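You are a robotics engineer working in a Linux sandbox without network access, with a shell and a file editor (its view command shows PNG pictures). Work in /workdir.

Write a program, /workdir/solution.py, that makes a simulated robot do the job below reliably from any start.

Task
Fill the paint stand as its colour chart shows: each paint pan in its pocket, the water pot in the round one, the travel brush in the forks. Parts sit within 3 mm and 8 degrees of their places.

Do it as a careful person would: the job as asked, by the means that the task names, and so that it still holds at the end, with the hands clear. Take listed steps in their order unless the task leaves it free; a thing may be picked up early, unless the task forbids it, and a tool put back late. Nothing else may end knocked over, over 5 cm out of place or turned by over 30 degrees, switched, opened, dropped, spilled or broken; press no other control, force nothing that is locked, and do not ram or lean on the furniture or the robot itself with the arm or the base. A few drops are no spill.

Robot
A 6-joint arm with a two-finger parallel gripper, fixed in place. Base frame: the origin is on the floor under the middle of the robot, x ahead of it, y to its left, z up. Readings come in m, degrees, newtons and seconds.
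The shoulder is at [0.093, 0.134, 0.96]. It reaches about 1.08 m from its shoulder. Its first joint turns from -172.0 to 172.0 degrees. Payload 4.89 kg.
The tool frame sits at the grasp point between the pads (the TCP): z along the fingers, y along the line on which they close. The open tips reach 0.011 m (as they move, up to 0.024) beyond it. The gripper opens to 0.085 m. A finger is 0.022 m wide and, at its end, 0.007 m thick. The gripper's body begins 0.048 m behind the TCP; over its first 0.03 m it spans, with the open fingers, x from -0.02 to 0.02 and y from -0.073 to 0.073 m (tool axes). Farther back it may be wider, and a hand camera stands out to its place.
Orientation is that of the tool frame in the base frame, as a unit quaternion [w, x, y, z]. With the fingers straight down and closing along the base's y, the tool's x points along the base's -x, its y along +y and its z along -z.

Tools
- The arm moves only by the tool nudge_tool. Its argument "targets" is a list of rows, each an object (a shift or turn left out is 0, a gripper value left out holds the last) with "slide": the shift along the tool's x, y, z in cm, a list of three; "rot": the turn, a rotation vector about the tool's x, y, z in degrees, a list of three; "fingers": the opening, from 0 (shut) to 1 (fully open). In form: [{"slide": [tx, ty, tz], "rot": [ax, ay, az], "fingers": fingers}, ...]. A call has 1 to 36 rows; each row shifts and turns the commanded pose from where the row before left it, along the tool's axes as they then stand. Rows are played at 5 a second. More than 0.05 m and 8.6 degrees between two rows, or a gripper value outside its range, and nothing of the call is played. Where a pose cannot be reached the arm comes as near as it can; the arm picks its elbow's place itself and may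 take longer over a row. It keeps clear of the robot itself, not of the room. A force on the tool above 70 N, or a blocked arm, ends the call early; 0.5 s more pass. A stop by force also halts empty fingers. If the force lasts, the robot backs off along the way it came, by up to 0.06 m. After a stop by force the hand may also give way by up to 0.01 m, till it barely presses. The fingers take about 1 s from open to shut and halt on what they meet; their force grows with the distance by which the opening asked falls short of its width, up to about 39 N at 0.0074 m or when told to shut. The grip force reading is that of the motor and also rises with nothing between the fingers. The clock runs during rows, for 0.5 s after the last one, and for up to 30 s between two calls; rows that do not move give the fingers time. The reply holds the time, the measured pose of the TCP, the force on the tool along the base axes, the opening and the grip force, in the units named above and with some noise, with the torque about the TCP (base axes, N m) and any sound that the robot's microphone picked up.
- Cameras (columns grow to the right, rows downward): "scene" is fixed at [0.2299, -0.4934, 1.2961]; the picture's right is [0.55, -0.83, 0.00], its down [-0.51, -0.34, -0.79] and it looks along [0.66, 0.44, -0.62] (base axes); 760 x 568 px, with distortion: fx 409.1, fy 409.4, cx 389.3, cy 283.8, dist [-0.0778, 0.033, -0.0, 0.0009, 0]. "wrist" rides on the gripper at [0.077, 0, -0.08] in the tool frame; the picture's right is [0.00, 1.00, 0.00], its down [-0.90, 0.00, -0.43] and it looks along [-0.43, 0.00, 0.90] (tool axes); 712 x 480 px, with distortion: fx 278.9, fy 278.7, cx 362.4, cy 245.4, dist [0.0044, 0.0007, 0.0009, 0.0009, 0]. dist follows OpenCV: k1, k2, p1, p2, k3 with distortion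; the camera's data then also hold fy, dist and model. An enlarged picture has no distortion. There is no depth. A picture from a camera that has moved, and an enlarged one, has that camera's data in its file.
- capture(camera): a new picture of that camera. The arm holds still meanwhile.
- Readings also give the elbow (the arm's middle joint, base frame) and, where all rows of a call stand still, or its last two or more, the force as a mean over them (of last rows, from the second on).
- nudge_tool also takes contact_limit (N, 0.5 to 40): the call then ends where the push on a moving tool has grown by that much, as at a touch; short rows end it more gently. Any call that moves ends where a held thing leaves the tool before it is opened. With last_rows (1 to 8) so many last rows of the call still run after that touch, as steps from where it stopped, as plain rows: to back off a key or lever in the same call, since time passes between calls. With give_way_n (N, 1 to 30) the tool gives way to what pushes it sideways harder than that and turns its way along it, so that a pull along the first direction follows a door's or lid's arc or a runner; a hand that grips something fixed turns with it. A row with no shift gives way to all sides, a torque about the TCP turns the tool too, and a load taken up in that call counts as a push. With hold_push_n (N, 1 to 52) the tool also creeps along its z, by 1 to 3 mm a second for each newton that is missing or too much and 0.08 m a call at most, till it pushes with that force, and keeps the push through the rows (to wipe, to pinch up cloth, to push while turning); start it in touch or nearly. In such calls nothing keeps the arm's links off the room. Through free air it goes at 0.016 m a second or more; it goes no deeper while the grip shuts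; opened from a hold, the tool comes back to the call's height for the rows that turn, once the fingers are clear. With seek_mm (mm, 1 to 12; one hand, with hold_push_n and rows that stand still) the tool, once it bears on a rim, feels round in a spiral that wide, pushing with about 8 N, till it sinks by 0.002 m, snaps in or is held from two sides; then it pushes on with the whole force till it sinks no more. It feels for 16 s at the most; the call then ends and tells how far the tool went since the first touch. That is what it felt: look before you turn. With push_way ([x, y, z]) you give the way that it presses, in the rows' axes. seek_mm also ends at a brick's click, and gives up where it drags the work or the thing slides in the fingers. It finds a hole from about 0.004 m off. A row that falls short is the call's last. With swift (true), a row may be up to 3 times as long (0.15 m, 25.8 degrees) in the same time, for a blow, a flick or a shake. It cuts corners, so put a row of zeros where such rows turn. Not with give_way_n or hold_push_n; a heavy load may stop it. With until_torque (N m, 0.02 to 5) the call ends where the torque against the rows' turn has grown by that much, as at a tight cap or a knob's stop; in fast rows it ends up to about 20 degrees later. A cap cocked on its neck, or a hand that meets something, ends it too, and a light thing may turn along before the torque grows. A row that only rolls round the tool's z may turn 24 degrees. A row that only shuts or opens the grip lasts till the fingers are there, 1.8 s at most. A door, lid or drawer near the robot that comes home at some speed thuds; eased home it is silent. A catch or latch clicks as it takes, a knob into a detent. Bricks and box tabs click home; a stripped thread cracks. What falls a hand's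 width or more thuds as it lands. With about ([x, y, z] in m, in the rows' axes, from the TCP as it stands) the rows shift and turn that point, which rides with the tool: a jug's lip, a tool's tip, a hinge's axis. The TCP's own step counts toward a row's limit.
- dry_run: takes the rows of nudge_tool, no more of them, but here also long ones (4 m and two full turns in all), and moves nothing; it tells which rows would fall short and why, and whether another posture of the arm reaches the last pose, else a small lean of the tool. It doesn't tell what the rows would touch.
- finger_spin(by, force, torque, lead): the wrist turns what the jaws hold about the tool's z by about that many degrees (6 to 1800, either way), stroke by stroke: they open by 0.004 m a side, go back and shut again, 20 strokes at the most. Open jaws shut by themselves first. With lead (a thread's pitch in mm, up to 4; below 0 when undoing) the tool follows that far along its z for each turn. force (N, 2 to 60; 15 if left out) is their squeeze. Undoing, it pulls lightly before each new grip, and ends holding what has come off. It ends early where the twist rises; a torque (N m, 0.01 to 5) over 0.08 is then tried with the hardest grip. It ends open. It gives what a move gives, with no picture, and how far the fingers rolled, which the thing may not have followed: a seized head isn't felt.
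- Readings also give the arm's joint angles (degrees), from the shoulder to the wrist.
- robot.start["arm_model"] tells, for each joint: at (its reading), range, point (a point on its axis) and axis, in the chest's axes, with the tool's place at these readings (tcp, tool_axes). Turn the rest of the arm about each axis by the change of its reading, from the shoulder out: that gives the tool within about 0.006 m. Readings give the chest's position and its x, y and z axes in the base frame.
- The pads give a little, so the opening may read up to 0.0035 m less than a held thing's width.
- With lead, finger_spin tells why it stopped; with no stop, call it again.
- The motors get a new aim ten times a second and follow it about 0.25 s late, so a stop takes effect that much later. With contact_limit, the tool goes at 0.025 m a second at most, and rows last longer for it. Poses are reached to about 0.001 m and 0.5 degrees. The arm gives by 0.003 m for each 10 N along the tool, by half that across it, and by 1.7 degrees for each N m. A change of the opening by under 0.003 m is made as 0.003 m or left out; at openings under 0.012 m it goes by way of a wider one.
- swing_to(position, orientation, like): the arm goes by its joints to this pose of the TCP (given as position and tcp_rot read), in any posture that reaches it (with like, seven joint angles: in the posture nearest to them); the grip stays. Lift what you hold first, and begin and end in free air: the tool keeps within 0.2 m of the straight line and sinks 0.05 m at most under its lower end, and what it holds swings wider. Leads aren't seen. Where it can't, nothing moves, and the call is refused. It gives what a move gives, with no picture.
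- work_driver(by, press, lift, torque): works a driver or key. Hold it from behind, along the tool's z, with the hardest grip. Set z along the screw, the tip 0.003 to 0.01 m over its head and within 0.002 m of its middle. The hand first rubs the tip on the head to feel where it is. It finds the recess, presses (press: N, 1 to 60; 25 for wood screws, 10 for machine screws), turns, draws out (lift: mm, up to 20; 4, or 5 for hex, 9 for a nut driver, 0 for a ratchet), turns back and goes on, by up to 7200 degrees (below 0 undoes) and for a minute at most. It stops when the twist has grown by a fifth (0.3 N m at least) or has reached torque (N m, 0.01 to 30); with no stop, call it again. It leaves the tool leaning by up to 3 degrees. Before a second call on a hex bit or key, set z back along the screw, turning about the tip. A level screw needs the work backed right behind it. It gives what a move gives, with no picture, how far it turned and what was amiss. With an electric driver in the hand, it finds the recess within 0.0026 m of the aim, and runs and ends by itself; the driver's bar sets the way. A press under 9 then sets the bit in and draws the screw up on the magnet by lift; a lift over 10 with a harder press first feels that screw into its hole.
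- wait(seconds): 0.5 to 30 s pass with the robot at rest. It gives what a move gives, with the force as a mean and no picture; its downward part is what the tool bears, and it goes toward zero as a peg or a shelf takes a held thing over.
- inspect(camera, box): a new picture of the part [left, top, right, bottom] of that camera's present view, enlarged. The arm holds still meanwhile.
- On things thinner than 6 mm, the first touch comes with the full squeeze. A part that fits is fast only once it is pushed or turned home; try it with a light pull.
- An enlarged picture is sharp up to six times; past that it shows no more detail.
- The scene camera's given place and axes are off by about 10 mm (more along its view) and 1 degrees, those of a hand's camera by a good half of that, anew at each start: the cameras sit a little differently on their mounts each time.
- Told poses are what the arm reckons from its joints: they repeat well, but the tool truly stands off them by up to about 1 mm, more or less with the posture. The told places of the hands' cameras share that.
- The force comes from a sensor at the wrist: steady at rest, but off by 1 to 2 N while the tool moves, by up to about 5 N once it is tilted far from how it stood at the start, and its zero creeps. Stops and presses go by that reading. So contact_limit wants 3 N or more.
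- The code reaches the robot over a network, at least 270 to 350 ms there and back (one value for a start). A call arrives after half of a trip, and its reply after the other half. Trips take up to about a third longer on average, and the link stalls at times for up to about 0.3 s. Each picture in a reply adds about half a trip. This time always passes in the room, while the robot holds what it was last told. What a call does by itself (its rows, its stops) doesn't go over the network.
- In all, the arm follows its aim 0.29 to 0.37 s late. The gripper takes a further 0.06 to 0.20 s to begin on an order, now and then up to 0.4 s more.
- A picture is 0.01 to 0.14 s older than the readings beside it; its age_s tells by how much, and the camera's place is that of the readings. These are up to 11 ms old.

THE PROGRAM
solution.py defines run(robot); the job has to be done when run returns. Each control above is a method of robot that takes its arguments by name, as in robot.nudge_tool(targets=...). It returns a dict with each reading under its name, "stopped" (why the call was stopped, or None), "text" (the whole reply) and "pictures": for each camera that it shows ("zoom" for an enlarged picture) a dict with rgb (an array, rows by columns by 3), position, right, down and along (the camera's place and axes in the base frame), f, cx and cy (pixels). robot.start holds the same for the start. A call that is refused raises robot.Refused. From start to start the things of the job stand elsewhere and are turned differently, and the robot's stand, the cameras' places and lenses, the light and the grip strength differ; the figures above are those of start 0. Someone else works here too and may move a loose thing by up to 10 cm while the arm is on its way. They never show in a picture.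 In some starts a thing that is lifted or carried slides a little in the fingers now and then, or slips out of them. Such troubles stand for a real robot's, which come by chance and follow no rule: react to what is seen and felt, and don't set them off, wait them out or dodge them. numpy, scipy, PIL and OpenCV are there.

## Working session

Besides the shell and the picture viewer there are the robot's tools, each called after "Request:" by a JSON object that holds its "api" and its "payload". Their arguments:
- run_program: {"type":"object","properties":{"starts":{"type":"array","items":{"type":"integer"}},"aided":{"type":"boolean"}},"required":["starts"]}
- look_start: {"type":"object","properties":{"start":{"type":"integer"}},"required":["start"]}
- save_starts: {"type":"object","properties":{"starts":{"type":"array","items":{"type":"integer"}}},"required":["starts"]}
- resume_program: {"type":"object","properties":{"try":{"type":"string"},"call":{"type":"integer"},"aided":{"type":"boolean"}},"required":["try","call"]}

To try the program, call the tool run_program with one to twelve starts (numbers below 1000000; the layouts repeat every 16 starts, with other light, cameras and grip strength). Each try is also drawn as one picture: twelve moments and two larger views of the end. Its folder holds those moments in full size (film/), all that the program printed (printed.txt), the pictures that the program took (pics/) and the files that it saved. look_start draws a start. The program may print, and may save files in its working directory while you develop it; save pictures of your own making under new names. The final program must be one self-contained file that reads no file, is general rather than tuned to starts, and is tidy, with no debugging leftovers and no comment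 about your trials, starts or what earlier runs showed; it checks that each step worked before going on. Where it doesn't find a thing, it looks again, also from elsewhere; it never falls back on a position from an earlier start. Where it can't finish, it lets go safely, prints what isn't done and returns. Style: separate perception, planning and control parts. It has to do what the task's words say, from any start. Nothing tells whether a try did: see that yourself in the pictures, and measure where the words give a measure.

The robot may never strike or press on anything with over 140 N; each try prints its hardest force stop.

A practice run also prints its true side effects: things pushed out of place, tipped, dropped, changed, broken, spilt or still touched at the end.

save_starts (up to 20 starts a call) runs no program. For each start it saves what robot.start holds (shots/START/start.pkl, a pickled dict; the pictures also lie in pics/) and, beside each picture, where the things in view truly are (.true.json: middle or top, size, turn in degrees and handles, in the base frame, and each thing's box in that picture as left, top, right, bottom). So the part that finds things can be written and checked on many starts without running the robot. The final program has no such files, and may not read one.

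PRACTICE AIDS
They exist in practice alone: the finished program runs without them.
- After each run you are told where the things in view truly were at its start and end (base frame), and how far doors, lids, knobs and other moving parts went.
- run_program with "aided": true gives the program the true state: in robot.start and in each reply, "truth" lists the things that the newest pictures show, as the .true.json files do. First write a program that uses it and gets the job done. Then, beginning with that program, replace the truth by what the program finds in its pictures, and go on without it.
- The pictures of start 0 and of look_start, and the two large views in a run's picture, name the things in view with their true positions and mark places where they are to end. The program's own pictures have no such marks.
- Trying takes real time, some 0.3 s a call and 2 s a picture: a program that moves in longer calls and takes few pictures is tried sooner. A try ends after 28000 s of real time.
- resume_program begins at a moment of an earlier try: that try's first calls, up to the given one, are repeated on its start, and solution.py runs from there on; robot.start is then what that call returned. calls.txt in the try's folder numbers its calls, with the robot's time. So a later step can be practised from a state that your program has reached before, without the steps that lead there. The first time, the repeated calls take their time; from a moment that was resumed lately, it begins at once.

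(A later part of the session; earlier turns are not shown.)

```bash
cd /workdir; ls; cat dev/build.sh; wc -l dev/src/*; cat dev/src/1_models.py
```

```text
dev
pics
runs
shots
solution.py
start0
#!/bin/bash
cd /workdir; cat dev/src/[0-9]*.py > solution.py
if [ "$1" != final ]; then echo "VERBOSE=0;DROPS=${1:-0}" >> solution.py; cat dev/tail.py >> solution.py; fi
python3 -c "import ast;ast.parse(open('/workdir/solution.py').read())"; wc -l solution.py
   408 dev/src/1_models.py
   543 dev/src/2_perception.py
   593 dev/src/3_planning.py
   160 dev/src/4_control.py
   441 dev/src/5_job.py
  2145 total
"""Fill the paint stand as its colour chart shows.

The hand camera finds the stand, is calibrated against it and reads the chart.
Each part is then picked, measured in the fingers, lowered into its place under
a force guard and checked in a new picture.

Sections: geometry, shapes, perception, planning, control, the job.
Lengths are in metres and angles in degrees; poses are 4 x 4 matrices.
"""
import copy
import itertools
from dataclasses import dataclass, field, replace
from functools import lru_cache, partial

import cv2
import numpy as np
from scipy import fft
from scipy.ndimage import gaussian_filter1d, maximum_filter
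from scipy.optimize import least_squares, linear_sum_assignment
from scipy.spatial.transform import Rotation

MM = 0.001
DEG = np.pi / 180
X, Y, Z = np.eye(3)


# =============================================================================
# Geometry
# =============================================================================

def frame(position=(0, 0, 0), rotation=np.eye(3)):
    pose = np.eye(4)
    pose[:3, :3], pose[:3, 3] = rotation, position
    return pose


def shift(x=0.0, y=0.0, z=0.0):
    return frame((x, y, z))


def turn(axis, degrees):
    return frame(rotation=cv2.Rodrigues(np.asarray(axis, float) * degrees * DEG)[0])


def twist(step):
    """The pose made of a shift step[:3] and a rotation vector step[3:] (radians)."""
    return frame(step[:3], cv2.Rodrigues(np.array(step[3:6], float))[0])


def inverse(pose):
    return frame(-pose[:3, :3].T @ pose[:3, 3], pose[:3, :3].T)


def apply(pose, points):
    return np.asarray(points) @ pose[:3, :3].T + pose[:3, 3]


def unit(vectors):
    return vectors / np.maximum(np.linalg.norm(vectors, axis=-1, keepdims=True), 1e-12)


def raised(pose, height):
    return shift(z=height) @ pose


def bearing(vector):
    return np.arctan2(vector[1], vector[0]) / DEG


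def angle_between(a, b):
    return np.arccos(np.clip(unit(a) @ unit(b), -1, 1)) / DEG


def distance(pose_a, pose_b):
    return np.linalg.norm(pose_a[:3, 3] - pose_b[:3, 3])


def rotation_between(pose_a, pose_b):
    """Rotation vector in degrees, in the axes of a, that leads from a to b."""
    return Rotation.from_matrix(pose_a[:3, :3].T @ pose_b[:3, :3]).as_rotvec(degrees=True)


def close(pose_a, pose_b, length, degrees):
    return distance(pose_a, pose_b) < length and np.linalg.norm(rotation_between(pose_a, pose_b)) < degrees


def pointing_down(heading):
    """Fingers straight down, with the hand camera on the side of this heading."""
    return turn(Z, heading) @ turn(X, 180)


@dataclass
class Solid:
    """A box, or a cylinder round its own z."""
    pose: np.ndarray
    half: np.ndarray
    round: bool = False

    @classmethod
    def spanning(cls, x, y, z, round=False):
        """From the ranges along the three axes, in millimetres."""
        ends = np.sort([x, y, z], axis=1) * MM
        return cls(frame(ends.mean(axis=1)), np.diff(ends)[:, 0] / 2, round)

    def moved(self, pose):
        return Solid(pose @ self.pose, self.half, self.round)

    def corners(self):
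        return apply(self.pose, self.half * list(itertools.product((-1, 1), repeat=3)))

    def bottom(self):
        return self.corners()[:, 2].min()

    def distance(self, points):
        """Signed distance of points from the surface."""
        local = np.abs(apply(inverse(self.pose), points))
        if self.round:
            over = np.c_[np.hypot(local[:, 0], local[:, 1]), local[:, 2]] - self.half[1:]
        else:
            over = local - self.half
        return np.linalg.norm(np.maximum(over, 0), axis=1) + np.minimum(over.max(axis=1), 0)

    def hides(self, eye, points, margin):
        """Which of the points lie behind or inside the solid, seen from the eye."""
        back = inverse(self.pose)
        start = apply(back, eye)
        rays = apply(back, points) - start + 1e-12
        ends = [(side * (self.half + margin) - start) / rays for side in (-1, 1)]
        enter, leave = np.minimum(*ends).max(axis=1), np.maximum(*ends).min(axis=1)
        return (enter < leave) & (enter < 1) & (leave > 0)

    def skin(self, spacing):
        """Points that cover the surface."""
        ticks = [np.linspace(-h, h, int(np.ceil(2 * h / spacing)) + 1) for h in self.half]
        points = np.stack(np.meshgrid(*ticks), axis=-1).reshape(-1, 3)
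        points = points[np.isclose(np.abs(points), self.half).any(axis=1)]
        if self.round:
            radius = np.hypot(points[:, 0], points[:, 1])
            points[:, :2] *= (self.half[0] / np.maximum(radius, self.half[0]))[:, None]
        return apply(self.pose, points)


# Colour changes that mark an edge, as weights on red, green and blue.
LIGHTER = np.array([1, 1, 1]) / 3
BLUER = np.array([-0.5, 0, 0.5])
WHITER = np.array([0, 0.3, 0.7])
ANY_CHANGE = np.zeros(3)


@dataclass
class Outline:
    """Samples of edges: each has a direction along it, one across it, and the
    colour change met in crossing it (either way round unless it is signed)."""
    points: np.ndarray
    along: np.ndarray
    across: np.ndarray
    tint: np.ndarray
    signed: np.ndarray

    @classmethod
    def of(cls, points, along, across, tint, signed=True):
        points = np.atleast_2d(points)
        spread = [np.broadcast_to(v, points.shape) for v in (along, across, tint)]
        return cls(points, *spread, np.full(len(points), signed and bool(np.any(tint))))

    @classmethod
    def line(cls, start, end, across, tint, signed=True, spacing=4 * MM, trim=1.5 * MM):
        start, end = np.asarray(start, float), np.asarray(end, float)
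        length, along = np.linalg.norm(end - start), unit(end - start)
        steps = np.linspace(trim, length - trim, max(2, int(round(length / spacing))))
        return cls.of(start + steps[:, None] * along, along, across, tint, signed)

    @classmethod
    def rectangle(cls, width, length, tint, **options):
        sides = []
        for out, along, depth, span in ((X, Y, width, length), (Y, X, length, width)):
            for way in (out, -out):
                middle = way * depth / 2
                sides.append(cls.line(middle - along * span / 2, middle + along * span / 2,
                                      way, tint, **options))
        return cls.join(sides)

    @classmethod
    def circle(cls, radius, tint, signed=True, count=36):
        angles = np.linspace(0, 2 * np.pi, count, endpoint=False)
        out = np.c_[np.cos(angles), np.sin(angles), 0 * angles]
        return cls.of(radius * out, np.cross(Z, out), out, tint, signed)

    @classmethod
    def join(cls, outlines):
        return cls(*(np.concatenate(same) for same in zip(*(vars(o).values() for o in outlines))))

    def moved(self, pose):
        rotation = pose[:3, :3].T
        return Outline(apply(pose, self.points), self.along @ rotation, self.across @ rotation,
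                       self.tint, self.signed)

    def where(self, keep):
        return Outline(*(values[keep] for values in vars(self).values()))

    def lowered(self, eye, near, far):
        """Moved down by one amount where its outer side faces the eye, by another elsewhere."""
        facing = np.sum((eye - self.points) * self.across, axis=1) > 0
        return Outline.join([self.where(facing).moved(shift(z=-near)), self.where(~facing).moved(shift(z=-far))])


# =============================================================================
# Shapes of the hand and of the kit
# =============================================================================

class Hand:
    """The gripper, in the tool frame."""
    WIDEST = 85 * MM
    LINK = 57.5 * MM

    @classmethod
    def reach(cls, opening):
        """How far the finger tips stand beyond the tool's origin."""
        return np.sqrt(cls.LINK ** 2 - (opening / 2 - 5.5 * MM) ** 2) - 33 * MM

    @classmethod
    def fingers(cls, opening):
        inner, tip = opening / 2 / MM, cls.reach(opening) / MM
        solids = []
        for side in (-1, 1):
            for half, thick, low, high in ((11, 7, 0, 40), (8, 13.5, 7, 42), (14, 32, 42, 62)):
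                solids.append(Solid.spanning((-half, half), (side * inner, side * (inner + thick)),
                                             (tip - low, tip - high)))
            solids.append(Solid.spanning((-20, 20), (side * min(inner, 7), side * (inner + 38)),
                                         (tip - 60, tip - 74)))
        return solids

    BODY = [Solid.spanning((-20, 20), (-73, 73), (-95, -48)),
            Solid.spanning((-39, 39), (-39, 39), (-240, -92), round=True),
            Solid.spanning((-58, -32), (-20, 20), (-128, -84))]
    CAMERA = Solid.spanning((58, 108), (-20, 20), (-132, -72))
    WRIST = Solid.spanning((-60, 60), (-60, 60), (-340, -220), round=True)

    @classmethod
    @lru_cache
    def skin(cls, opening):
        """Points on the hand, and the extra room that each one is to be given."""
        fingers = cls.fingers(opening)
        fine = np.vstack([solid.skin(4 * MM) for solid in fingers[:2] + fingers[4:6]])
        coarse = np.vstack([solid.skin(11 * MM) for solid in fingers[2:4] + fingers[6:] + cls.BODY + [cls.CAMERA]]
                           + [cls.WRIST.skin(25 * MM)])
        return np.vstack([fine, coarse]), np.r_[np.zeros(len(fine)), np.full(len(coarse), 3 * MM)]


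class Board:
    """A square board that loose parts lie on. Origin: the middle of its top."""
    SIDE, THICK = 170 * MM, 16 * MM
    SOLID = Solid.spanning((-85, 85), (-85, 85), (-16, 0))
    PATTERN = Outline.rectangle(SIDE, SIDE, BLUER, spacing=6 * MM, trim=8 * MM)

    @classmethod
    def outline(cls, eye):
        return cls.PATTERN.lowered(eye, cls.THICK, 0)


class Stand:
    """Origin: the middle of the base's top; y points to the chart, x to its right."""
    THICK, POCKET_DEPTH = 19 * MM, 5 * MM
    COLUMNS = (-88 + 31 * np.arange(5)) * MM
    POCKETS = [shift(x, y) for y, x in itertools.product((34 * MM, -18 * MM), COLUMNS)]
    ROUND_POCKET = shift(84 * MM, 24 * MM)
    FREE_SPOT = np.array([84, -32, 0]) * MM
    BRUSH_SEAT = shift(-14 * MM, -55 * MM, 16.5 * MM)
    CHART = shift(y=63.85 * MM) @ turn(X, 75.2)
    CHART_HEIGHT, CHART_THICK = 112 * MM, 5 * MM
    SWATCHES = [shift(x, y) for y, x in itertools.product((87.1 * MM, 35.8 * MM), COLUMNS)]

    BASE_SOLID = Solid.spanning((-118, 118), (-70, 70), (-19, 0))
    CHART_SOLID = Solid.spanning((-118, 118), (0, 112), (-5, 0)).moved(CHART)
    CHART_BACK = Solid.spanning((-118, 118), (0, 112), (-5, -2)).moved(CHART)
    FORK_SOLIDS = [Solid.spanning((x - 3, x + 3), (-65, -45), (0, 20)) for x in (-44, 16)]
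    EXTENT = np.vstack([BASE_SOLID.corners(), apply(CHART, np.c_[COLUMNS, np.full(5, 103 * MM), np.zeros(5)])])

    RECESSES = [Outline.rectangle(19.4 * MM, 30.25 * MM, LIGHTER, trim=2.5 * MM).moved(p) for p in POCKETS]
    RECESSES.append(Outline.circle(18.2 * MM, LIGHTER, count=28).moved(ROUND_POCKET))
    BORDER = Outline.rectangle(236 * MM, 140 * MM, WHITER, spacing=5 * MM, trim=9 * MM)
    BORDER = BORDER.where(BORDER.points[:, 1] < 60 * MM)
    CHART_FOOT = Outline.line(-118 * MM * X, 118 * MM * X, Y, WHITER, spacing=7 * MM).moved(CHART @ shift(y=2 * MM))
    PRINT = Outline.join([Outline.rectangle(23.9 * MM, 32 * MM, ANY_CHANGE, spacing=9 * MM, trim=4 * MM)
                          .moved(s) for s in SWATCHES]).moved(CHART)

    @classmethod
    def empty_recesses(cls, contents):
        return [recess for k, recess in enumerate(cls.RECESSES) if k not in [seat for seat, _, _ in contents]]

    @classmethod
    def outline(cls, eye, contents=()):
        """contents: the number of the seat, the shape and the pose of each part that sits in the stand."""
        edges = Outline.join(cls.empty_recesses(contents) + [cls.BORDER.lowered(eye, cls.THICK, 0)])
        if unit(apply(inverse(cls.CHART), eye))[2] > 0.2:
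            edges = Outline.join([edges, cls.CHART_FOOT, cls.PRINT])
        for _, shape, pose in contents:
            edges = edges.where(~shape.SOLID.moved(pose).hides(eye, edges.points, 1.5 * MM))
        paints = [Pan.paint_outline(np.zeros(3), apply(inverse(pose), eye), spacing=4 * MM).moved(pose)
                  for _, shape, pose in contents if shape is Pan]
        edges = Outline.join([edges] + paints)
        tall = [shape.SOLID.moved(pose) for _, shape, pose in contents if shape is not Pan]
        for solid in tall + cls.FORK_SOLIDS + [cls.CHART_BACK]:
            edges = edges.where(~solid.hides(eye, edges.points, 1.5 * MM))
        return edges


class Pan:
    """Origin: the middle of its foot; y along its length, z up."""
    WIDTH, LENGTH, HEIGHT = 19 * MM, 30 * MM, 13 * MM
    SOLID = Solid.spanning((-9.5, 9.5), (-15, 15), (0, 13))
    PAINT_SOLID = Solid.spanning((-7, 7), (-12, 12), (12, 13))
    PATTERN = Outline.rectangle(17.6 * MM, 28.6 * MM, ANY_CHANGE, spacing=2 * MM)
    PATTERN_HEIGHT, YAW_RANGE, SLIDE = HEIGHT, 180, 12 * MM
    ATTITUDES = [np.eye(4)] + [turn(axis, angle) for axis in (X, Y) for angle in (-45, 45, 90)]

    END_WALL = Outline.join(
        [Outline.line(np.array([-6.5, 14.15, 0]) * MM, np.array([6.5, 14.15, 0]) * MM, Y, -WHITER,
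                      spacing=0.8 * MM, trim=0)]
        + [Outline.line(np.array([side * 9.05, 13.0, 1.5]) * MM, np.array([side * 9.55, 13.7, 11.5]) * MM,
                        side * X, -WHITER, spacing=1.2 * MM, trim=0) for side in (-1, 1)])

    @classmethod
    def silhouette(cls, eye):
        half, middle = np.array([9.2, 14.7, 6.5]) * MM, cls.SOLID.pose[:3, 3]
        edges = []
        for (first, second, along), signs in itertools.product(itertools.permutations(np.eye(3)),
                                                               itertools.product((-1, 1), repeat=2)):
            shown, averted = signs[0] * first, signs[1] * second
            if (eye - middle) @ shown > half @ first and (eye - middle) @ averted <= half @ second:
                ends = [middle + half * (shown + averted + way * along) for way in (-1, 1)]
                edges.append(Outline.line(*ends, averted, -LIGHTER, spacing=2.5 * MM, trim=2 * MM))
        return Outline.join(edges)

    @classmethod
    def paint_outline(cls, colour, eye, spacing=1.5 * MM):
        """The paint lies a little below the rim, which hides its near edges."""
        tint = np.maximum(1.15 * max(colour.max(), 150) - colour, 0)
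        edges = Outline.rectangle(17 * MM, 28.1 * MM, tint / tint.sum(), spacing=spacing, trim=2 * MM)
        return edges.moved(shift(z=cls.HEIGHT)).lowered(eye, 0.3 * MM, 0.8 * MM)

    @classmethod
    def held_outline(cls, colour, eye, near_end_only=False):
        """What shows between the pads: the paint, and the end wall that faces the eye."""
        paint = cls.paint_outline(colour, eye)
        if near_end_only:
            paint = paint.where(paint.across[:, 1] * eye[1] > 0)
        return Outline.join([paint, cls.END_WALL.moved(turn(Z, 180 * (eye[1] < 0)))])


class Pot:
    """Origin: the middle of its foot; z up."""
    RADIUS, BORE, HEIGHT = 18 * MM, 15 * MM, 32 * MM
    SOLID = Solid.spanning((-18, 18), (-18, 18), (0, 32), round=True)
    PATTERN = Outline.join([Outline.circle(RADIUS, ANY_CHANGE, count=48),
                            Outline.circle(BORE, LIGHTER, count=48)])
    PATTERN_HEIGHT, YAW_RANGE, SLIDE = HEIGHT, 0, 9 * MM
    ATTITUDES = [turn(X, angle) for angle in (-45, 0, 45, 90)]

    @classmethod
    def silhouette(cls, eye, tint=-LIGHTER):
        ring = Outline.circle(cls.RADIUS, tint, count=60)
        near = np.sum((eye - ring.points) * ring.across, axis=1) > 0
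        edges = [ring.where(near != (eye[2] > cls.HEIGHT)).moved(shift(z=cls.HEIGHT)),
                 ring.where(near != (eye[2] < 0))]
        offset = np.hypot(eye[0], eye[1])
        if offset > 2.5 * cls.RADIUS:
            for side in (-1, 1):
                out = apply(turn(Z, bearing(eye) + side * np.arccos(cls.RADIUS / offset) / DEG), X)
                foot = cls.RADIUS * out
                edges.append(Outline.line(foot, foot + cls.HEIGHT * Z, out, tint))
        return Outline.join(edges)

    @classmethod
    def outline(cls, eye):
        bore = Outline.circle(cls.BORE, LIGHTER, count=40).moved(shift(z=cls.HEIGHT))
        return Outline.join([cls.silhouette(eye, ANY_CHANGE), bore])


class Brush:
    """Origin: on its axis, midway between the points where it rests; x to the tip."""
    RADIUS, FERRULE_RADIUS = 4.5 * MM, 3.5 * MM
    BUTT, SHOULDER, HAIR, TIP = np.array([-48.3, 44.8, 64.7, 86.2]) * MM
    REST_HEIGHT = 16.5 * MM
    SOLID = Solid.spanning((-48.3, 86.2), (-4.5, 4.5), (-4.5, 4.5))
    REST_SOLIDS = [Solid.spanning((x - 3, x + 3), (-10, 10), (-16.5, 3.5)) for x in (-30, 30)]
    PATTERN_HEIGHT, YAW_RANGE, SLIDE = 0, 360, 33 * MM

    @classmethod
    def outline(cls, eye):
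        up = unit(eye * (0, 1, 1))
        profile = [((cls.BUTT, 3 * MM), (cls.BUTT + 7 * MM, cls.RADIUS), BLUER),
                   ((cls.BUTT + 7 * MM, cls.RADIUS), (cls.SHOULDER, cls.RADIUS), BLUER),
                   ((cls.SHOULDER, cls.FERRULE_RADIUS), (cls.HAIR, cls.FERRULE_RADIUS), BLUER),
                   ((cls.HAIR + 6 * MM, 3.8 * MM), (cls.TIP, 0.3 * MM), ANY_CHANGE)]
        edges = [Outline.line(a * X + r * out, b * X + s * out, out, tint, signed=False, spacing=3 * MM)
                 for (a, r), (b, s), tint in profile for out in (np.cross(X, up), -np.cross(X, up))]
        for x, radius, tint in ((cls.BUTT, 3 * MM, ANY_CHANGE),
                                (cls.SHOULDER, cls.RADIUS if eye[0] < cls.SHOULDER else cls.FERRULE_RADIUS,
                                 LIGHTER),
                                (cls.HAIR, cls.FERRULE_RADIUS, -BLUER)):
            side = -up if x == cls.BUTT and eye[0] < x else up
            spokes = np.array([apply(turn(X, a), side) for a in np.linspace(-45, 45, 8)])
            edges.append(Outline.of(x * X + radius * spokes, np.cross(X, spokes), X, tint))
        return Outline.join(edges)


Brush.PATTERN = Brush.outline(Z)
```

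```bash
cd /workdir; sed -n 1,420p dev/src/2_perception.py
```

```text
# =============================================================================
# Perception
# =============================================================================

GAMMA = 2.0
WHITE = 0.85     # the least whiteness of the pans' and the pot's walls


def whiteness(colours):
    return colours.min(axis=-1) / (colours.max(axis=-1) + 3)


def warmth(colours):
    """Well below 0 for the blue table, about 0 for white and above that for wood."""
    return (colours[..., 0] - colours[..., 2]) / (colours[..., 0] + colours[..., 2] + 10)


class View:
    """An enlarged, hence undistorted, picture of the hand camera."""

    def __init__(self, picture, tool, opening, mount_error, cast):
        self.image, self.cast = (picture["rgb"] / cast).astype(np.float32), cast
        self.size = np.array(self.image.shape[1::-1])
        self.focal = picture["f"]
        self.centre = np.array([picture["cx"], picture["cy"]])
        self.told = camera_pose(picture)
        self.tool, self.opening = tool, opening
        self.pose = self.told @ mount_error

    @property
    def eye(self):
        return self.pose[:3, 3]

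    def pixels(self, local):
        """Where points given in the camera's own axes appear."""
        return self.focal * local[..., :2] / np.maximum(local[..., 2:], 1e-3) + self.centre

    def project(self, points):
        return self.pixels(apply(inverse(self.pose), points))

    def holds(self, pixels, border=2):
        return np.all((pixels >= border) & (pixels < self.size - border), axis=-1)

    def sample(self, pixels):
        grid = np.atleast_3d(pixels).reshape(-1, pixels.shape[-2], 2).astype(np.float32)
        colours = cv2.remap(self.image, grid, None, cv2.INTER_LINEAR, borderMode=cv2.BORDER_REPLICATE)
        return colours.reshape(pixels.shape[:-1] + (3,))

    def colour(self, points):
        return np.median(self.sample(self.project(points)), axis=0)

    def hidden(self, points, screens=(), margin=1.5 * MM):
        """Which points are out of the picture, or behind the hand or one of the screens."""
        hidden = ~self.holds(self.project(points))
        hand = [solid.moved(self.tool) for solid in Hand.fingers(self.opening) + Hand.BODY]
        for solid in hand + list(screens):
            hidden |= solid.hides(self.eye, points, margin)
        return hidden

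    def colourless(self):
        """The same view with each pixel as light as it is free of colour, so that white things stand out."""
        plain = copy.copy(self)
        plain.image = np.dstack([255 * whiteness(cv2.GaussianBlur(self.image, (0, 0), 1))] * 3)
        return plain

    def ground_at(self, pixels, height):
        rays = np.c_[(pixels - self.centre) / self.focal, np.ones(len(pixels))] @ self.pose[:3, :3].T
        return self.eye + rays * (height - self.eye[2]) / np.minimum(rays[:, 2:], -0.3)


def camera_pose(picture):
    axes = np.array([picture["right"], picture["down"], picture["along"]]).T
    return frame(picture["position"], Rotation.from_matrix(axes).as_matrix())


def patch(pose, width, length, count=7):
    """A grid of points on the xy plane of a pose."""
    x, y = np.meshgrid(np.linspace(-width / 2, width / 2, count), np.linspace(-length / 2, length / 2, count))
    return apply(pose, np.c_[x.ravel(), y.ravel(), np.zeros(x.size)])


# --- finding outlines anywhere on a level plane ------------------------------

class PlanView:
    """A picture resampled onto a level plane, as if seen from straight above."""

    def __init__(self, view, height, cell, around=None, radius=0.55):
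        corners = view.ground_at(view.size * np.array([(0, 0), (0, 1), (1, 0), (1, 1)]), height)[:, :2]
        around = corners.mean(axis=0) if around is None else around[:2]
        self.low = np.maximum(corners.min(axis=0), around - radius)
        high = np.maximum(np.minimum(corners.max(axis=0), around + radius), self.low + 8 * cell)
        x, y = np.meshgrid(*(np.arange(a, b, cell) for a, b in zip(self.low, high)), indexing="ij")
        self.height, self.cell = height, cell
        self.points = np.stack([x, y, np.full_like(x, height)], axis=-1)
        pixels = view.project(self.points).astype(np.float32)
        blur = 0.45 * cell * view.focal / abs(view.eye[2] - height)
        self.image = cv2.remap(cv2.GaussianBlur(view.image, (0, 0), blur), pixels, None,
                               cv2.INTER_LINEAR, borderMode=cv2.BORDER_REPLICATE)
        self.seen = view.holds(pixels)

    def edge_field(self):
        """Edge strength (0 to 1) and doubled edge direction as complex numbers."""
        image = np.log(self.image + 20)
        slope = cv2.Sobel(image, -1, 0, 1) + 1j * cv2.Sobel(image, -1, 1, 0)
        edges = np.mean((slope / 8) ** 2, axis=2) * self.seen
        edges = edges / (np.abs(edges) + 0.025 ** 2)
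        return cv2.GaussianBlur(edges.real, (0, 0), 0.7) + 1j * cv2.GaussianBlur(edges.imag, (0, 0), 0.7)

    def search(self, pattern, yaw_range, count, allowed=True):
        """The level poses at which a flat outline meets the most edges, best first."""
        extent = np.linalg.norm(pattern.points[:, :2], axis=1).max() / self.cell
        rows, columns = self.seen.shape
        shape = [fft.next_fast_len(int(n + extent) + 2) for n in (rows, columns)]
        spectrum = fft.fft2(self.edge_field().astype(np.complex64), shape)
        best, best_yaw = np.full((rows, columns), -1.0), np.zeros((rows, columns))
        for yaw in np.arange(0, max(yaw_range, 1), min(2 / extent / DEG, 8)):
            turned = pattern.moved(turn(Z, yaw))
            normal = turned.along[:, 1] - 1j * turned.along[:, 0]
            kernel = np.zeros(shape, np.complex64)
            np.add.at(kernel, tuple(np.round(turned.points[:, :2] / self.cell).astype(int).T), normal ** 2)
            score = fft.ifft2(spectrum * np.conj(fft.fft2(kernel))).real[:rows, :columns] / len(normal)
            best_yaw[score > best] = yaw
            best = np.maximum(best, score)
        best *= self.seen & allowed
        peaks = np.argwhere((best == maximum_filter(best, int(extent / 3) * 2 + 1)) & (best > 0.15))
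        peaks = sorted(map(tuple, peaks), key=lambda peak: -best[peak])[:count]
        return [frame(self.points[peak]) @ turn(Z, best_yaw[peak]) for peak in peaks]


# --- fitting outlines to a fraction of a pixel -------------------------------

def find_edges(view, outline, reach):
    """Searches across each sample of an outline, given in the camera's axes.

    Returns the pixels of the edges, their normals, and their strengths (0 where none was found)."""
    start = view.pixels(outline.points)
    along = unit(view.pixels(outline.points + 0.1 * MM * outline.along) - start)
    normal = along[:, ::-1] * (1, -1)
    towards = view.pixels(outline.points + 0.1 * MM * outline.across) - start
    normal *= np.where(np.sum(towards * normal, axis=1) < 0, -1, 1)[:, None]
    span = max(reach * view.focal / np.median(outline.points[:, 2]), 1.5)
    offsets = np.arange(-np.ceil(span) - 3, np.ceil(span) + 3.1, 0.5)
    track = start[:, None] + offsets[:, None] * normal[:, None]
    profile = np.mean([view.sample(track + side * along[:, None]) for side in (-2, -1, 0, 1, 2)], axis=0)
    level = profile.mean(axis=(1, 2), keepdims=True) + 1
    light = level * (profile / level) ** GAMMA / GAMMA
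    slope = 2 * gaussian_filter1d(light, 1.5, axis=1, order=1)
    change = np.einsum("nsc,nc->ns", slope, outline.tint)
    change = np.where(outline.signed[:, None], change, np.abs(change))
    change = np.where(outline.tint.any(axis=1)[:, None], change, np.linalg.norm(slope, axis=2) / 1.7)
    crest = (change >= np.roll(change, 1, axis=1)) & (change >= np.roll(change, -1, axis=1))
    rating = change * crest * (np.abs(offsets) <= span) * (1 - 0.4 * (offsets / span) ** 2)
    rating /= gaussian_filter1d(profile.mean(axis=2), 1.5, axis=1) + 5
    best = np.clip(rating.argmax(axis=1), 1, len(offsets) - 2)
    index = np.arange(len(best))
    before, peak, after = (change[index, best + k] for k in (-1, 0, 1))
    offset = offsets[best] + np.clip(0.25 * (before - after) / np.minimum(before - 2 * peak + after, -1e-6),
                                     -0.5, 0.5)
    found = (rating[index, best] > 0) & (peak > 1.0 + 0.01 * level.ravel())
    return start + offset[:, None] * normal, normal, peak * (found & view.holds(start, span + 3))


@dataclass
class Fit:
    pose: np.ndarray
    support: float          # the share of the seen outline that lies on edges
    seen: float             # the share of the outline that was in view
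    contrast: float = 0.0   # like support, but faint edges count for less
    mount_step: np.ndarray = field(default_factory=lambda: np.eye(4))


def fit_outline(views, outline_from, pose, spread, reaches, screens=(), mount_spread=0.0, margin=1.5 * MM):
    """Moves a pose until the outline lies on the edges in all the views.

    spread: how far the pose may be off, along (m) and about (radians) its own axes.
    mount_spread: the same for the camera on the hand, which is then fitted too.
    reaches: how far to look for edges, round by round."""
    spreads = np.r_[spread, np.zeros(6) + mount_spread]
    free = np.flatnonzero(spreads)
    steps = np.zeros(12)

    def in_camera(view, steps):
        return inverse(view.pose @ twist(steps[6:])) @ pose @ twist(steps[:6])

    def misses(sights, steps):
        return np.concatenate([
            np.sum((view.pixels(apply(in_camera(view, steps), points)) - edge) * normal, axis=1) * scale
            for view, points, edge, normal, scale in sights])

    for reach in reaches:
        sights, strengths, seen, total = [], [], 0, 0
        for view in views:
            local = in_camera(view, steps)
            outline = outline_from(inverse(local)[:3, 3])
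            total += len(outline.points)
            outline = outline.where(~view.hidden(apply(view.pose @ local, outline.points), screens, margin))
            seen += len(outline.points)
            if len(outline.points):
                moved = outline.moved(local)
                edge, normal, strength = find_edges(view, moved, reach)
                found = strength > 0
                strengths.extend(strength[found])
                sights.append((view, outline.points[found], edge[found], normal[found],
                               moved.points[found, 2] / view.focal))
        count = len(strengths)
        if count < 12:
            return Fit(pose, 0.0, 0.0)
        grain = np.median(np.concatenate([sight[4] for sight in sights]))
        noise = max(reach / 5, 0.4 * grain)
        trust = min(1.0, 40 * len(views) / count) / noise ** 2
        for _ in range(4):
            miss = misses(sights, steps)
            slopes = np.column_stack([(misses(sights, steps + 1e-6 * np.eye(12)[k]) - miss) / 1e-6
                                      for k in free])
            weighted = slopes.T * (trust / (1 + (miss / noise) ** 2))
            prior = 1 / spreads[free] ** 2
            steps[free] -= np.linalg.solve(weighted @ slopes + np.diag(prior),
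                                           weighted @ miss + prior * steps[free])
    on_edge = np.abs(misses(sights, steps)) < max(grain, 0.65 * reaches[-1], 0.3 * MM)
    contrast = np.sum(on_edge * np.array(strengths) / np.add(strengths, 6))
    return Fit(pose @ twist(steps[:6]), on_edge.sum() / seen, seen / total, contrast / seen, twist(steps[6:]))


def spread_of(x, y, z, about_x, about_y, about_z):
    """Millimetres and degrees as a spread for fit_outline."""
    return np.array([x * MM, y * MM, z * MM, about_x * DEG, about_y * DEG, about_z * DEG])


def narrowing(widest, narrowest=0.7):
    """Search reaches that shrink from round to round, from millimetres."""
    rounds = int(np.ceil(np.log(widest / narrowest) / np.log(1.6))) + 1
    return np.r_[np.geomspace(widest, narrowest, rounds), narrowest] * MM


# --- the stand, its chart and the boards -------------------------------------

def find_stand(view, height, contents=()):
    """The pose of the stand, wherever it is in a view, or None."""
    plan = PlanView(view, height, 2 * MM)
    wood = cv2.blur(warmth(plan.image), (31, 31)) > 0.08
    pattern = Outline.join(Stand.empty_recesses(contents) + [Stand.BORDER])
    fits = [fit_outline([view], partial(Stand.outline, contents=contents), pose, spread_of(9, 9, 20, 0.7, 0.7, 5),
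                        narrowing(6, 1.2)) for pose in plan.search(pattern, 360, 6, wood)]
    fits = [fit for fit in fits if fit.support > 0.7 and fit.seen > 0.25]
    return max(fits, key=lambda fit: fit.support * np.sqrt(fit.seen)).pose if fits else None


def see_stand(view, near, contents, screens):
    """The pose of the stand if a view shows it within a few millimetres of this one, or None."""
    fits = [fit_outline([view], partial(Stand.outline, contents=contents), near,
                        spread_of(reach, reach, 0.3, 0.15, 0.15, reach / 2), narrowing(reach, 0.8), screens)
            for reach in (2, 5)]
    best = fits[1] if fits[1].support > fits[0].support + 0.05 else fits[0]
    return best.pose if best.support > 0.68 and best.seen > 0.1 else None


def calibrate(views, stands):
    """Fits the stand and the camera's mount to views from different sides, and corrects the views.

    stands: the stand's pose as each view alone gives it. Returns its pose, or None if they disagree."""
    def disagreement(steps):
        mount, stand = twist(steps[:6]), stands[0] @ twist(steps[6:])
        gaps = [inverse(stand) @ view.pose @ mount @ inverse(view.pose) @ seen
                for view, seen in zip(views, stands)]
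        return np.concatenate([np.r_[gap[:3, 3] / MM, 2 * rotation_between(np.eye(4), gap)] for gap in gaps])

    steps = least_squares(disagreement, np.zeros(12), x_scale=MM, loss="soft_l1").x
    for view in views:
        view.pose = view.pose @ twist(steps[:6])
    fit = fit_outline(views, Stand.outline, stands[0] @ twist(steps[6:]), spread_of(9, 9, 9, 1, 1, 2),
                      narrowing(2.5), mount_spread=spread_of(5, 5, 5, 1, 1, 1))
    for view in views:
        view.pose = view.pose @ fit.mount_step
    checks = [fit_outline([view], Stand.outline, fit.pose, spread_of(1, 1, 1, 0.3, 0.3, 0.3), narrowing(1.2))
              for view in views]
    agreed = all(check.support > 0.75 and distance(check.pose, fit.pose) < 1.5 * MM for check in checks)
    return fit.pose if agreed else None


def find_boards(view, height, screens):
    plan = PlanView(view, height, 2.5 * MM)
    wood = cv2.blur(warmth(plan.image), (41, 41)) > 0
    boards = []
    for pose in plan.search(Board.PATTERN, 90, 8, wood):
        fit = fit_outline([view], Board.outline, pose, spread_of(9, 9, 0, 0, 0, 5), narrowing(8, 2), screens)
        if fit.support > 0.7 and fit.seen > 0.4 and all(distance(fit.pose, b) > 0.1 for b in boards):
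            boards.append(fit.pose)
    return boards


def find_clutter(views, around, screens):
    """The points of the table round a place, 5 mm apart, that are seen not to be bare."""
    points = patch(frame(around), 0.6, 0.6, 121)
    votes = sum(np.where(warmth(view.sample(view.project(points))) < -0.2, 1, -1) * ~view.hidden(points, screens)
                for view in views)
    return points[votes < 0]


def shade(colour, white):
    """A colour as numbers that depend little on the light: lightness and two chromas."""
    red, green, blue = np.minimum(colour / white, 1.2)
    level = max(red, green, blue) + 0.25
    return np.array([0.3 * (red + green + blue), (red - green) / level, ((red + green) / 2 - blue) / level])


def read_chart(views, stand):
    """The shades of the chart's swatches in the order of the pockets, or None if one is not seen."""
    shades = []
    for swatch in Stand.SWATCHES:
        pose = stand @ Stand.CHART @ swatch
        paint = patch(pose, 16 * MM, 24 * MM)
        paper = np.vstack([patch(pose @ shift(x=side * 15.5 * MM), 2 * MM, 24 * MM) for side in (-1, 1)])
        readings = [shade(view.colour(paint), view.colour(paper)) for view in views
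                    if unit(apply(inverse(pose), view.eye))[2] > 0.15
                    and not view.hidden(np.vstack([paint, paper]), margin=4 * MM).any()]
        if not readings:
            return None
        shades.append(np.median(readings, axis=0))
    return shades


# --- the loose parts ---------------------------------------------------------

@dataclass
class Sighting:
    pose: np.ndarray
    support: float
    shade: np.ndarray = None


MISMATCH = 0.3      # from here on, a sighting is not taken for a part


def mismatch_of(sighting, shade, last_seen=None):
    """How badly a sighting suits a part: a pan by its shade, the others by their outline.

    Glare changes shades, so it also counts how far the part would have had to move."""
    mismatch = MISMATCH * (1 - sighting.support) if shade is None else np.linalg.norm(sighting.shade - shade)
    moved = 0.05 if last_seen is None else distance(sighting.pose, last_seen)
    return 0.4 * mismatch if moved < 6 * MM else mismatch + 0.15 * (moved > 0.12)


def like_handle(colours):
    """The brush's handle is a dark, dull blue."""
    return (np.abs(warmth(colours) + 0.18) < 0.2) & (colours.max(axis=-1) < 170)


def brush_colours_suit(view, pose, screens):
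    """Whether a view shows the dark handle, the bright ferrule and the brown hair, as far as it can."""
    stretches = [patch(pose @ shift(x=middle * MM), length * MM, width * MM)
                 for middle, length, width in ((0, 80, 6), (55, 14, 4), (73, 10, 3))]
    handle, ferrule, hair = (view.colour(points) for points in stretches)
    tests = [like_handle(handle), whiteness(ferrule) > 0.7 and ferrule.mean() > 1.3 * handle.mean(),
             warmth(hair) > 0.15]
    shown = [test for test, points in zip(tests, stretches) if view.hidden(points, screens, 0.0).mean() < 0.4]
    return len(shown) > 1 and all(shown)


def paint_colour(view, pose):
    return view.colour(patch(pose @ shift(z=Pan.HEIGHT), 9 * MM, 16 * MM))


def pot_colour(view, pose):
    return view.colour(apply(pose @ shift(z=Pot.HEIGHT), Outline.circle(16.5 * MM, ANY_CHANGE).points))


def colour_cast(view, pot):
    """The tint of light and camera, from the white rim of the pot at this pose."""
    rim = pot_colour(view, pot) * view.cast
    return rim / rim.mean()


def pan_shade(view, pose):
    """The shade of the paint, or None unless it is even and has a white rim."""
    top = pose @ shift(z=Pan.HEIGHT)
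    paint = view.sample(view.project(patch(top, 13 * MM, 23 * MM)))
    ring = Outline.rectangle(18.1 * MM, 29.1 * MM, ANY_CHANGE)
    rings = [ring.points + step * MM * ring.across for step in (-0.4, 0, 0.4)]
    rings = view.sample(view.project(apply(top, rings)))
    rim = rings[rings.min(axis=2).argmax(axis=0), np.arange(rings.shape[1])]
    colour = np.median(paint, axis=0)
    white = np.median(rim[np.argsort(rim.min(axis=1))[len(rim) // 2:]], axis=0)
    even = np.percentile(np.abs(paint - colour).max(axis=1), 80) < 25 + 0.12 * colour.max()
    framed = np.percentile(rim.min(axis=1), 25) > 1.08 * colour.min() + 5 and np.percentile(whiteness(rim), 40) > 0.58
    return shade(colour, white) if even and framed else None


def see_pan(view, pose, spread, reaches, screens=()):
    fit = fit_outline([view], partial(Pan.paint_outline, paint_colour(view, pose)), pose, spread, reaches,
                      screens, margin=0.0)
    paint = pan_shade(view, fit.pose) if fit.support > 0.75 and fit.seen > 0.8 else None
    return None if paint is None else Sighting(fit.pose, fit.support, paint)


def see_pot(view, pose, spread, reaches, screens=()):
    fit = fit_outline([view], Pot.outline, pose, spread * (1, 1, 1, 1, 1, 0), reaches, screens)
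    white = whiteness(pot_colour(view, fit.pose)) > 0.78
    return Sighting(fit.pose, fit.support) if white and fit.support > 0.6 and fit.seen > 0.5 else None


def see_brush(view, pose, spread, reaches, screens=()):
    fit = fit_outline([view], Brush.outline, pose, spread * (1, 1, 1, 0, 1, 1), reaches, screens)
    suits = fit.support > 0.6 and fit.seen > 0.5 and brush_colours_suit(view, fit.pose, screens)
    return Sighting(fit.pose, fit.support) if suits else None


SEE = {Pan: see_pan, Pot: see_pot, Brush: see_brush}


def see_resting(view, shape, near, rest_heights, screens):
    """A sighting of an upright part at about this pose, or None.

    Its size tells its distance only roughly; of rest_heights(pose), the heights
    at which it could rest at that place, the nearest is taken if it is near."""
    sighting = SEE[shape](view, near, spread_of(9, 9, 15, 0, 0, 8), narrowing(2.5, 0.8), screens)
    if sighting:
        ray = apply(sighting.pose, shape.PATTERN_HEIGHT * Z) - view.eye
        shares = [(rest - sighting.pose[2, 3]) / ray[2] for rest in rest_heights(sighting.pose)]
```

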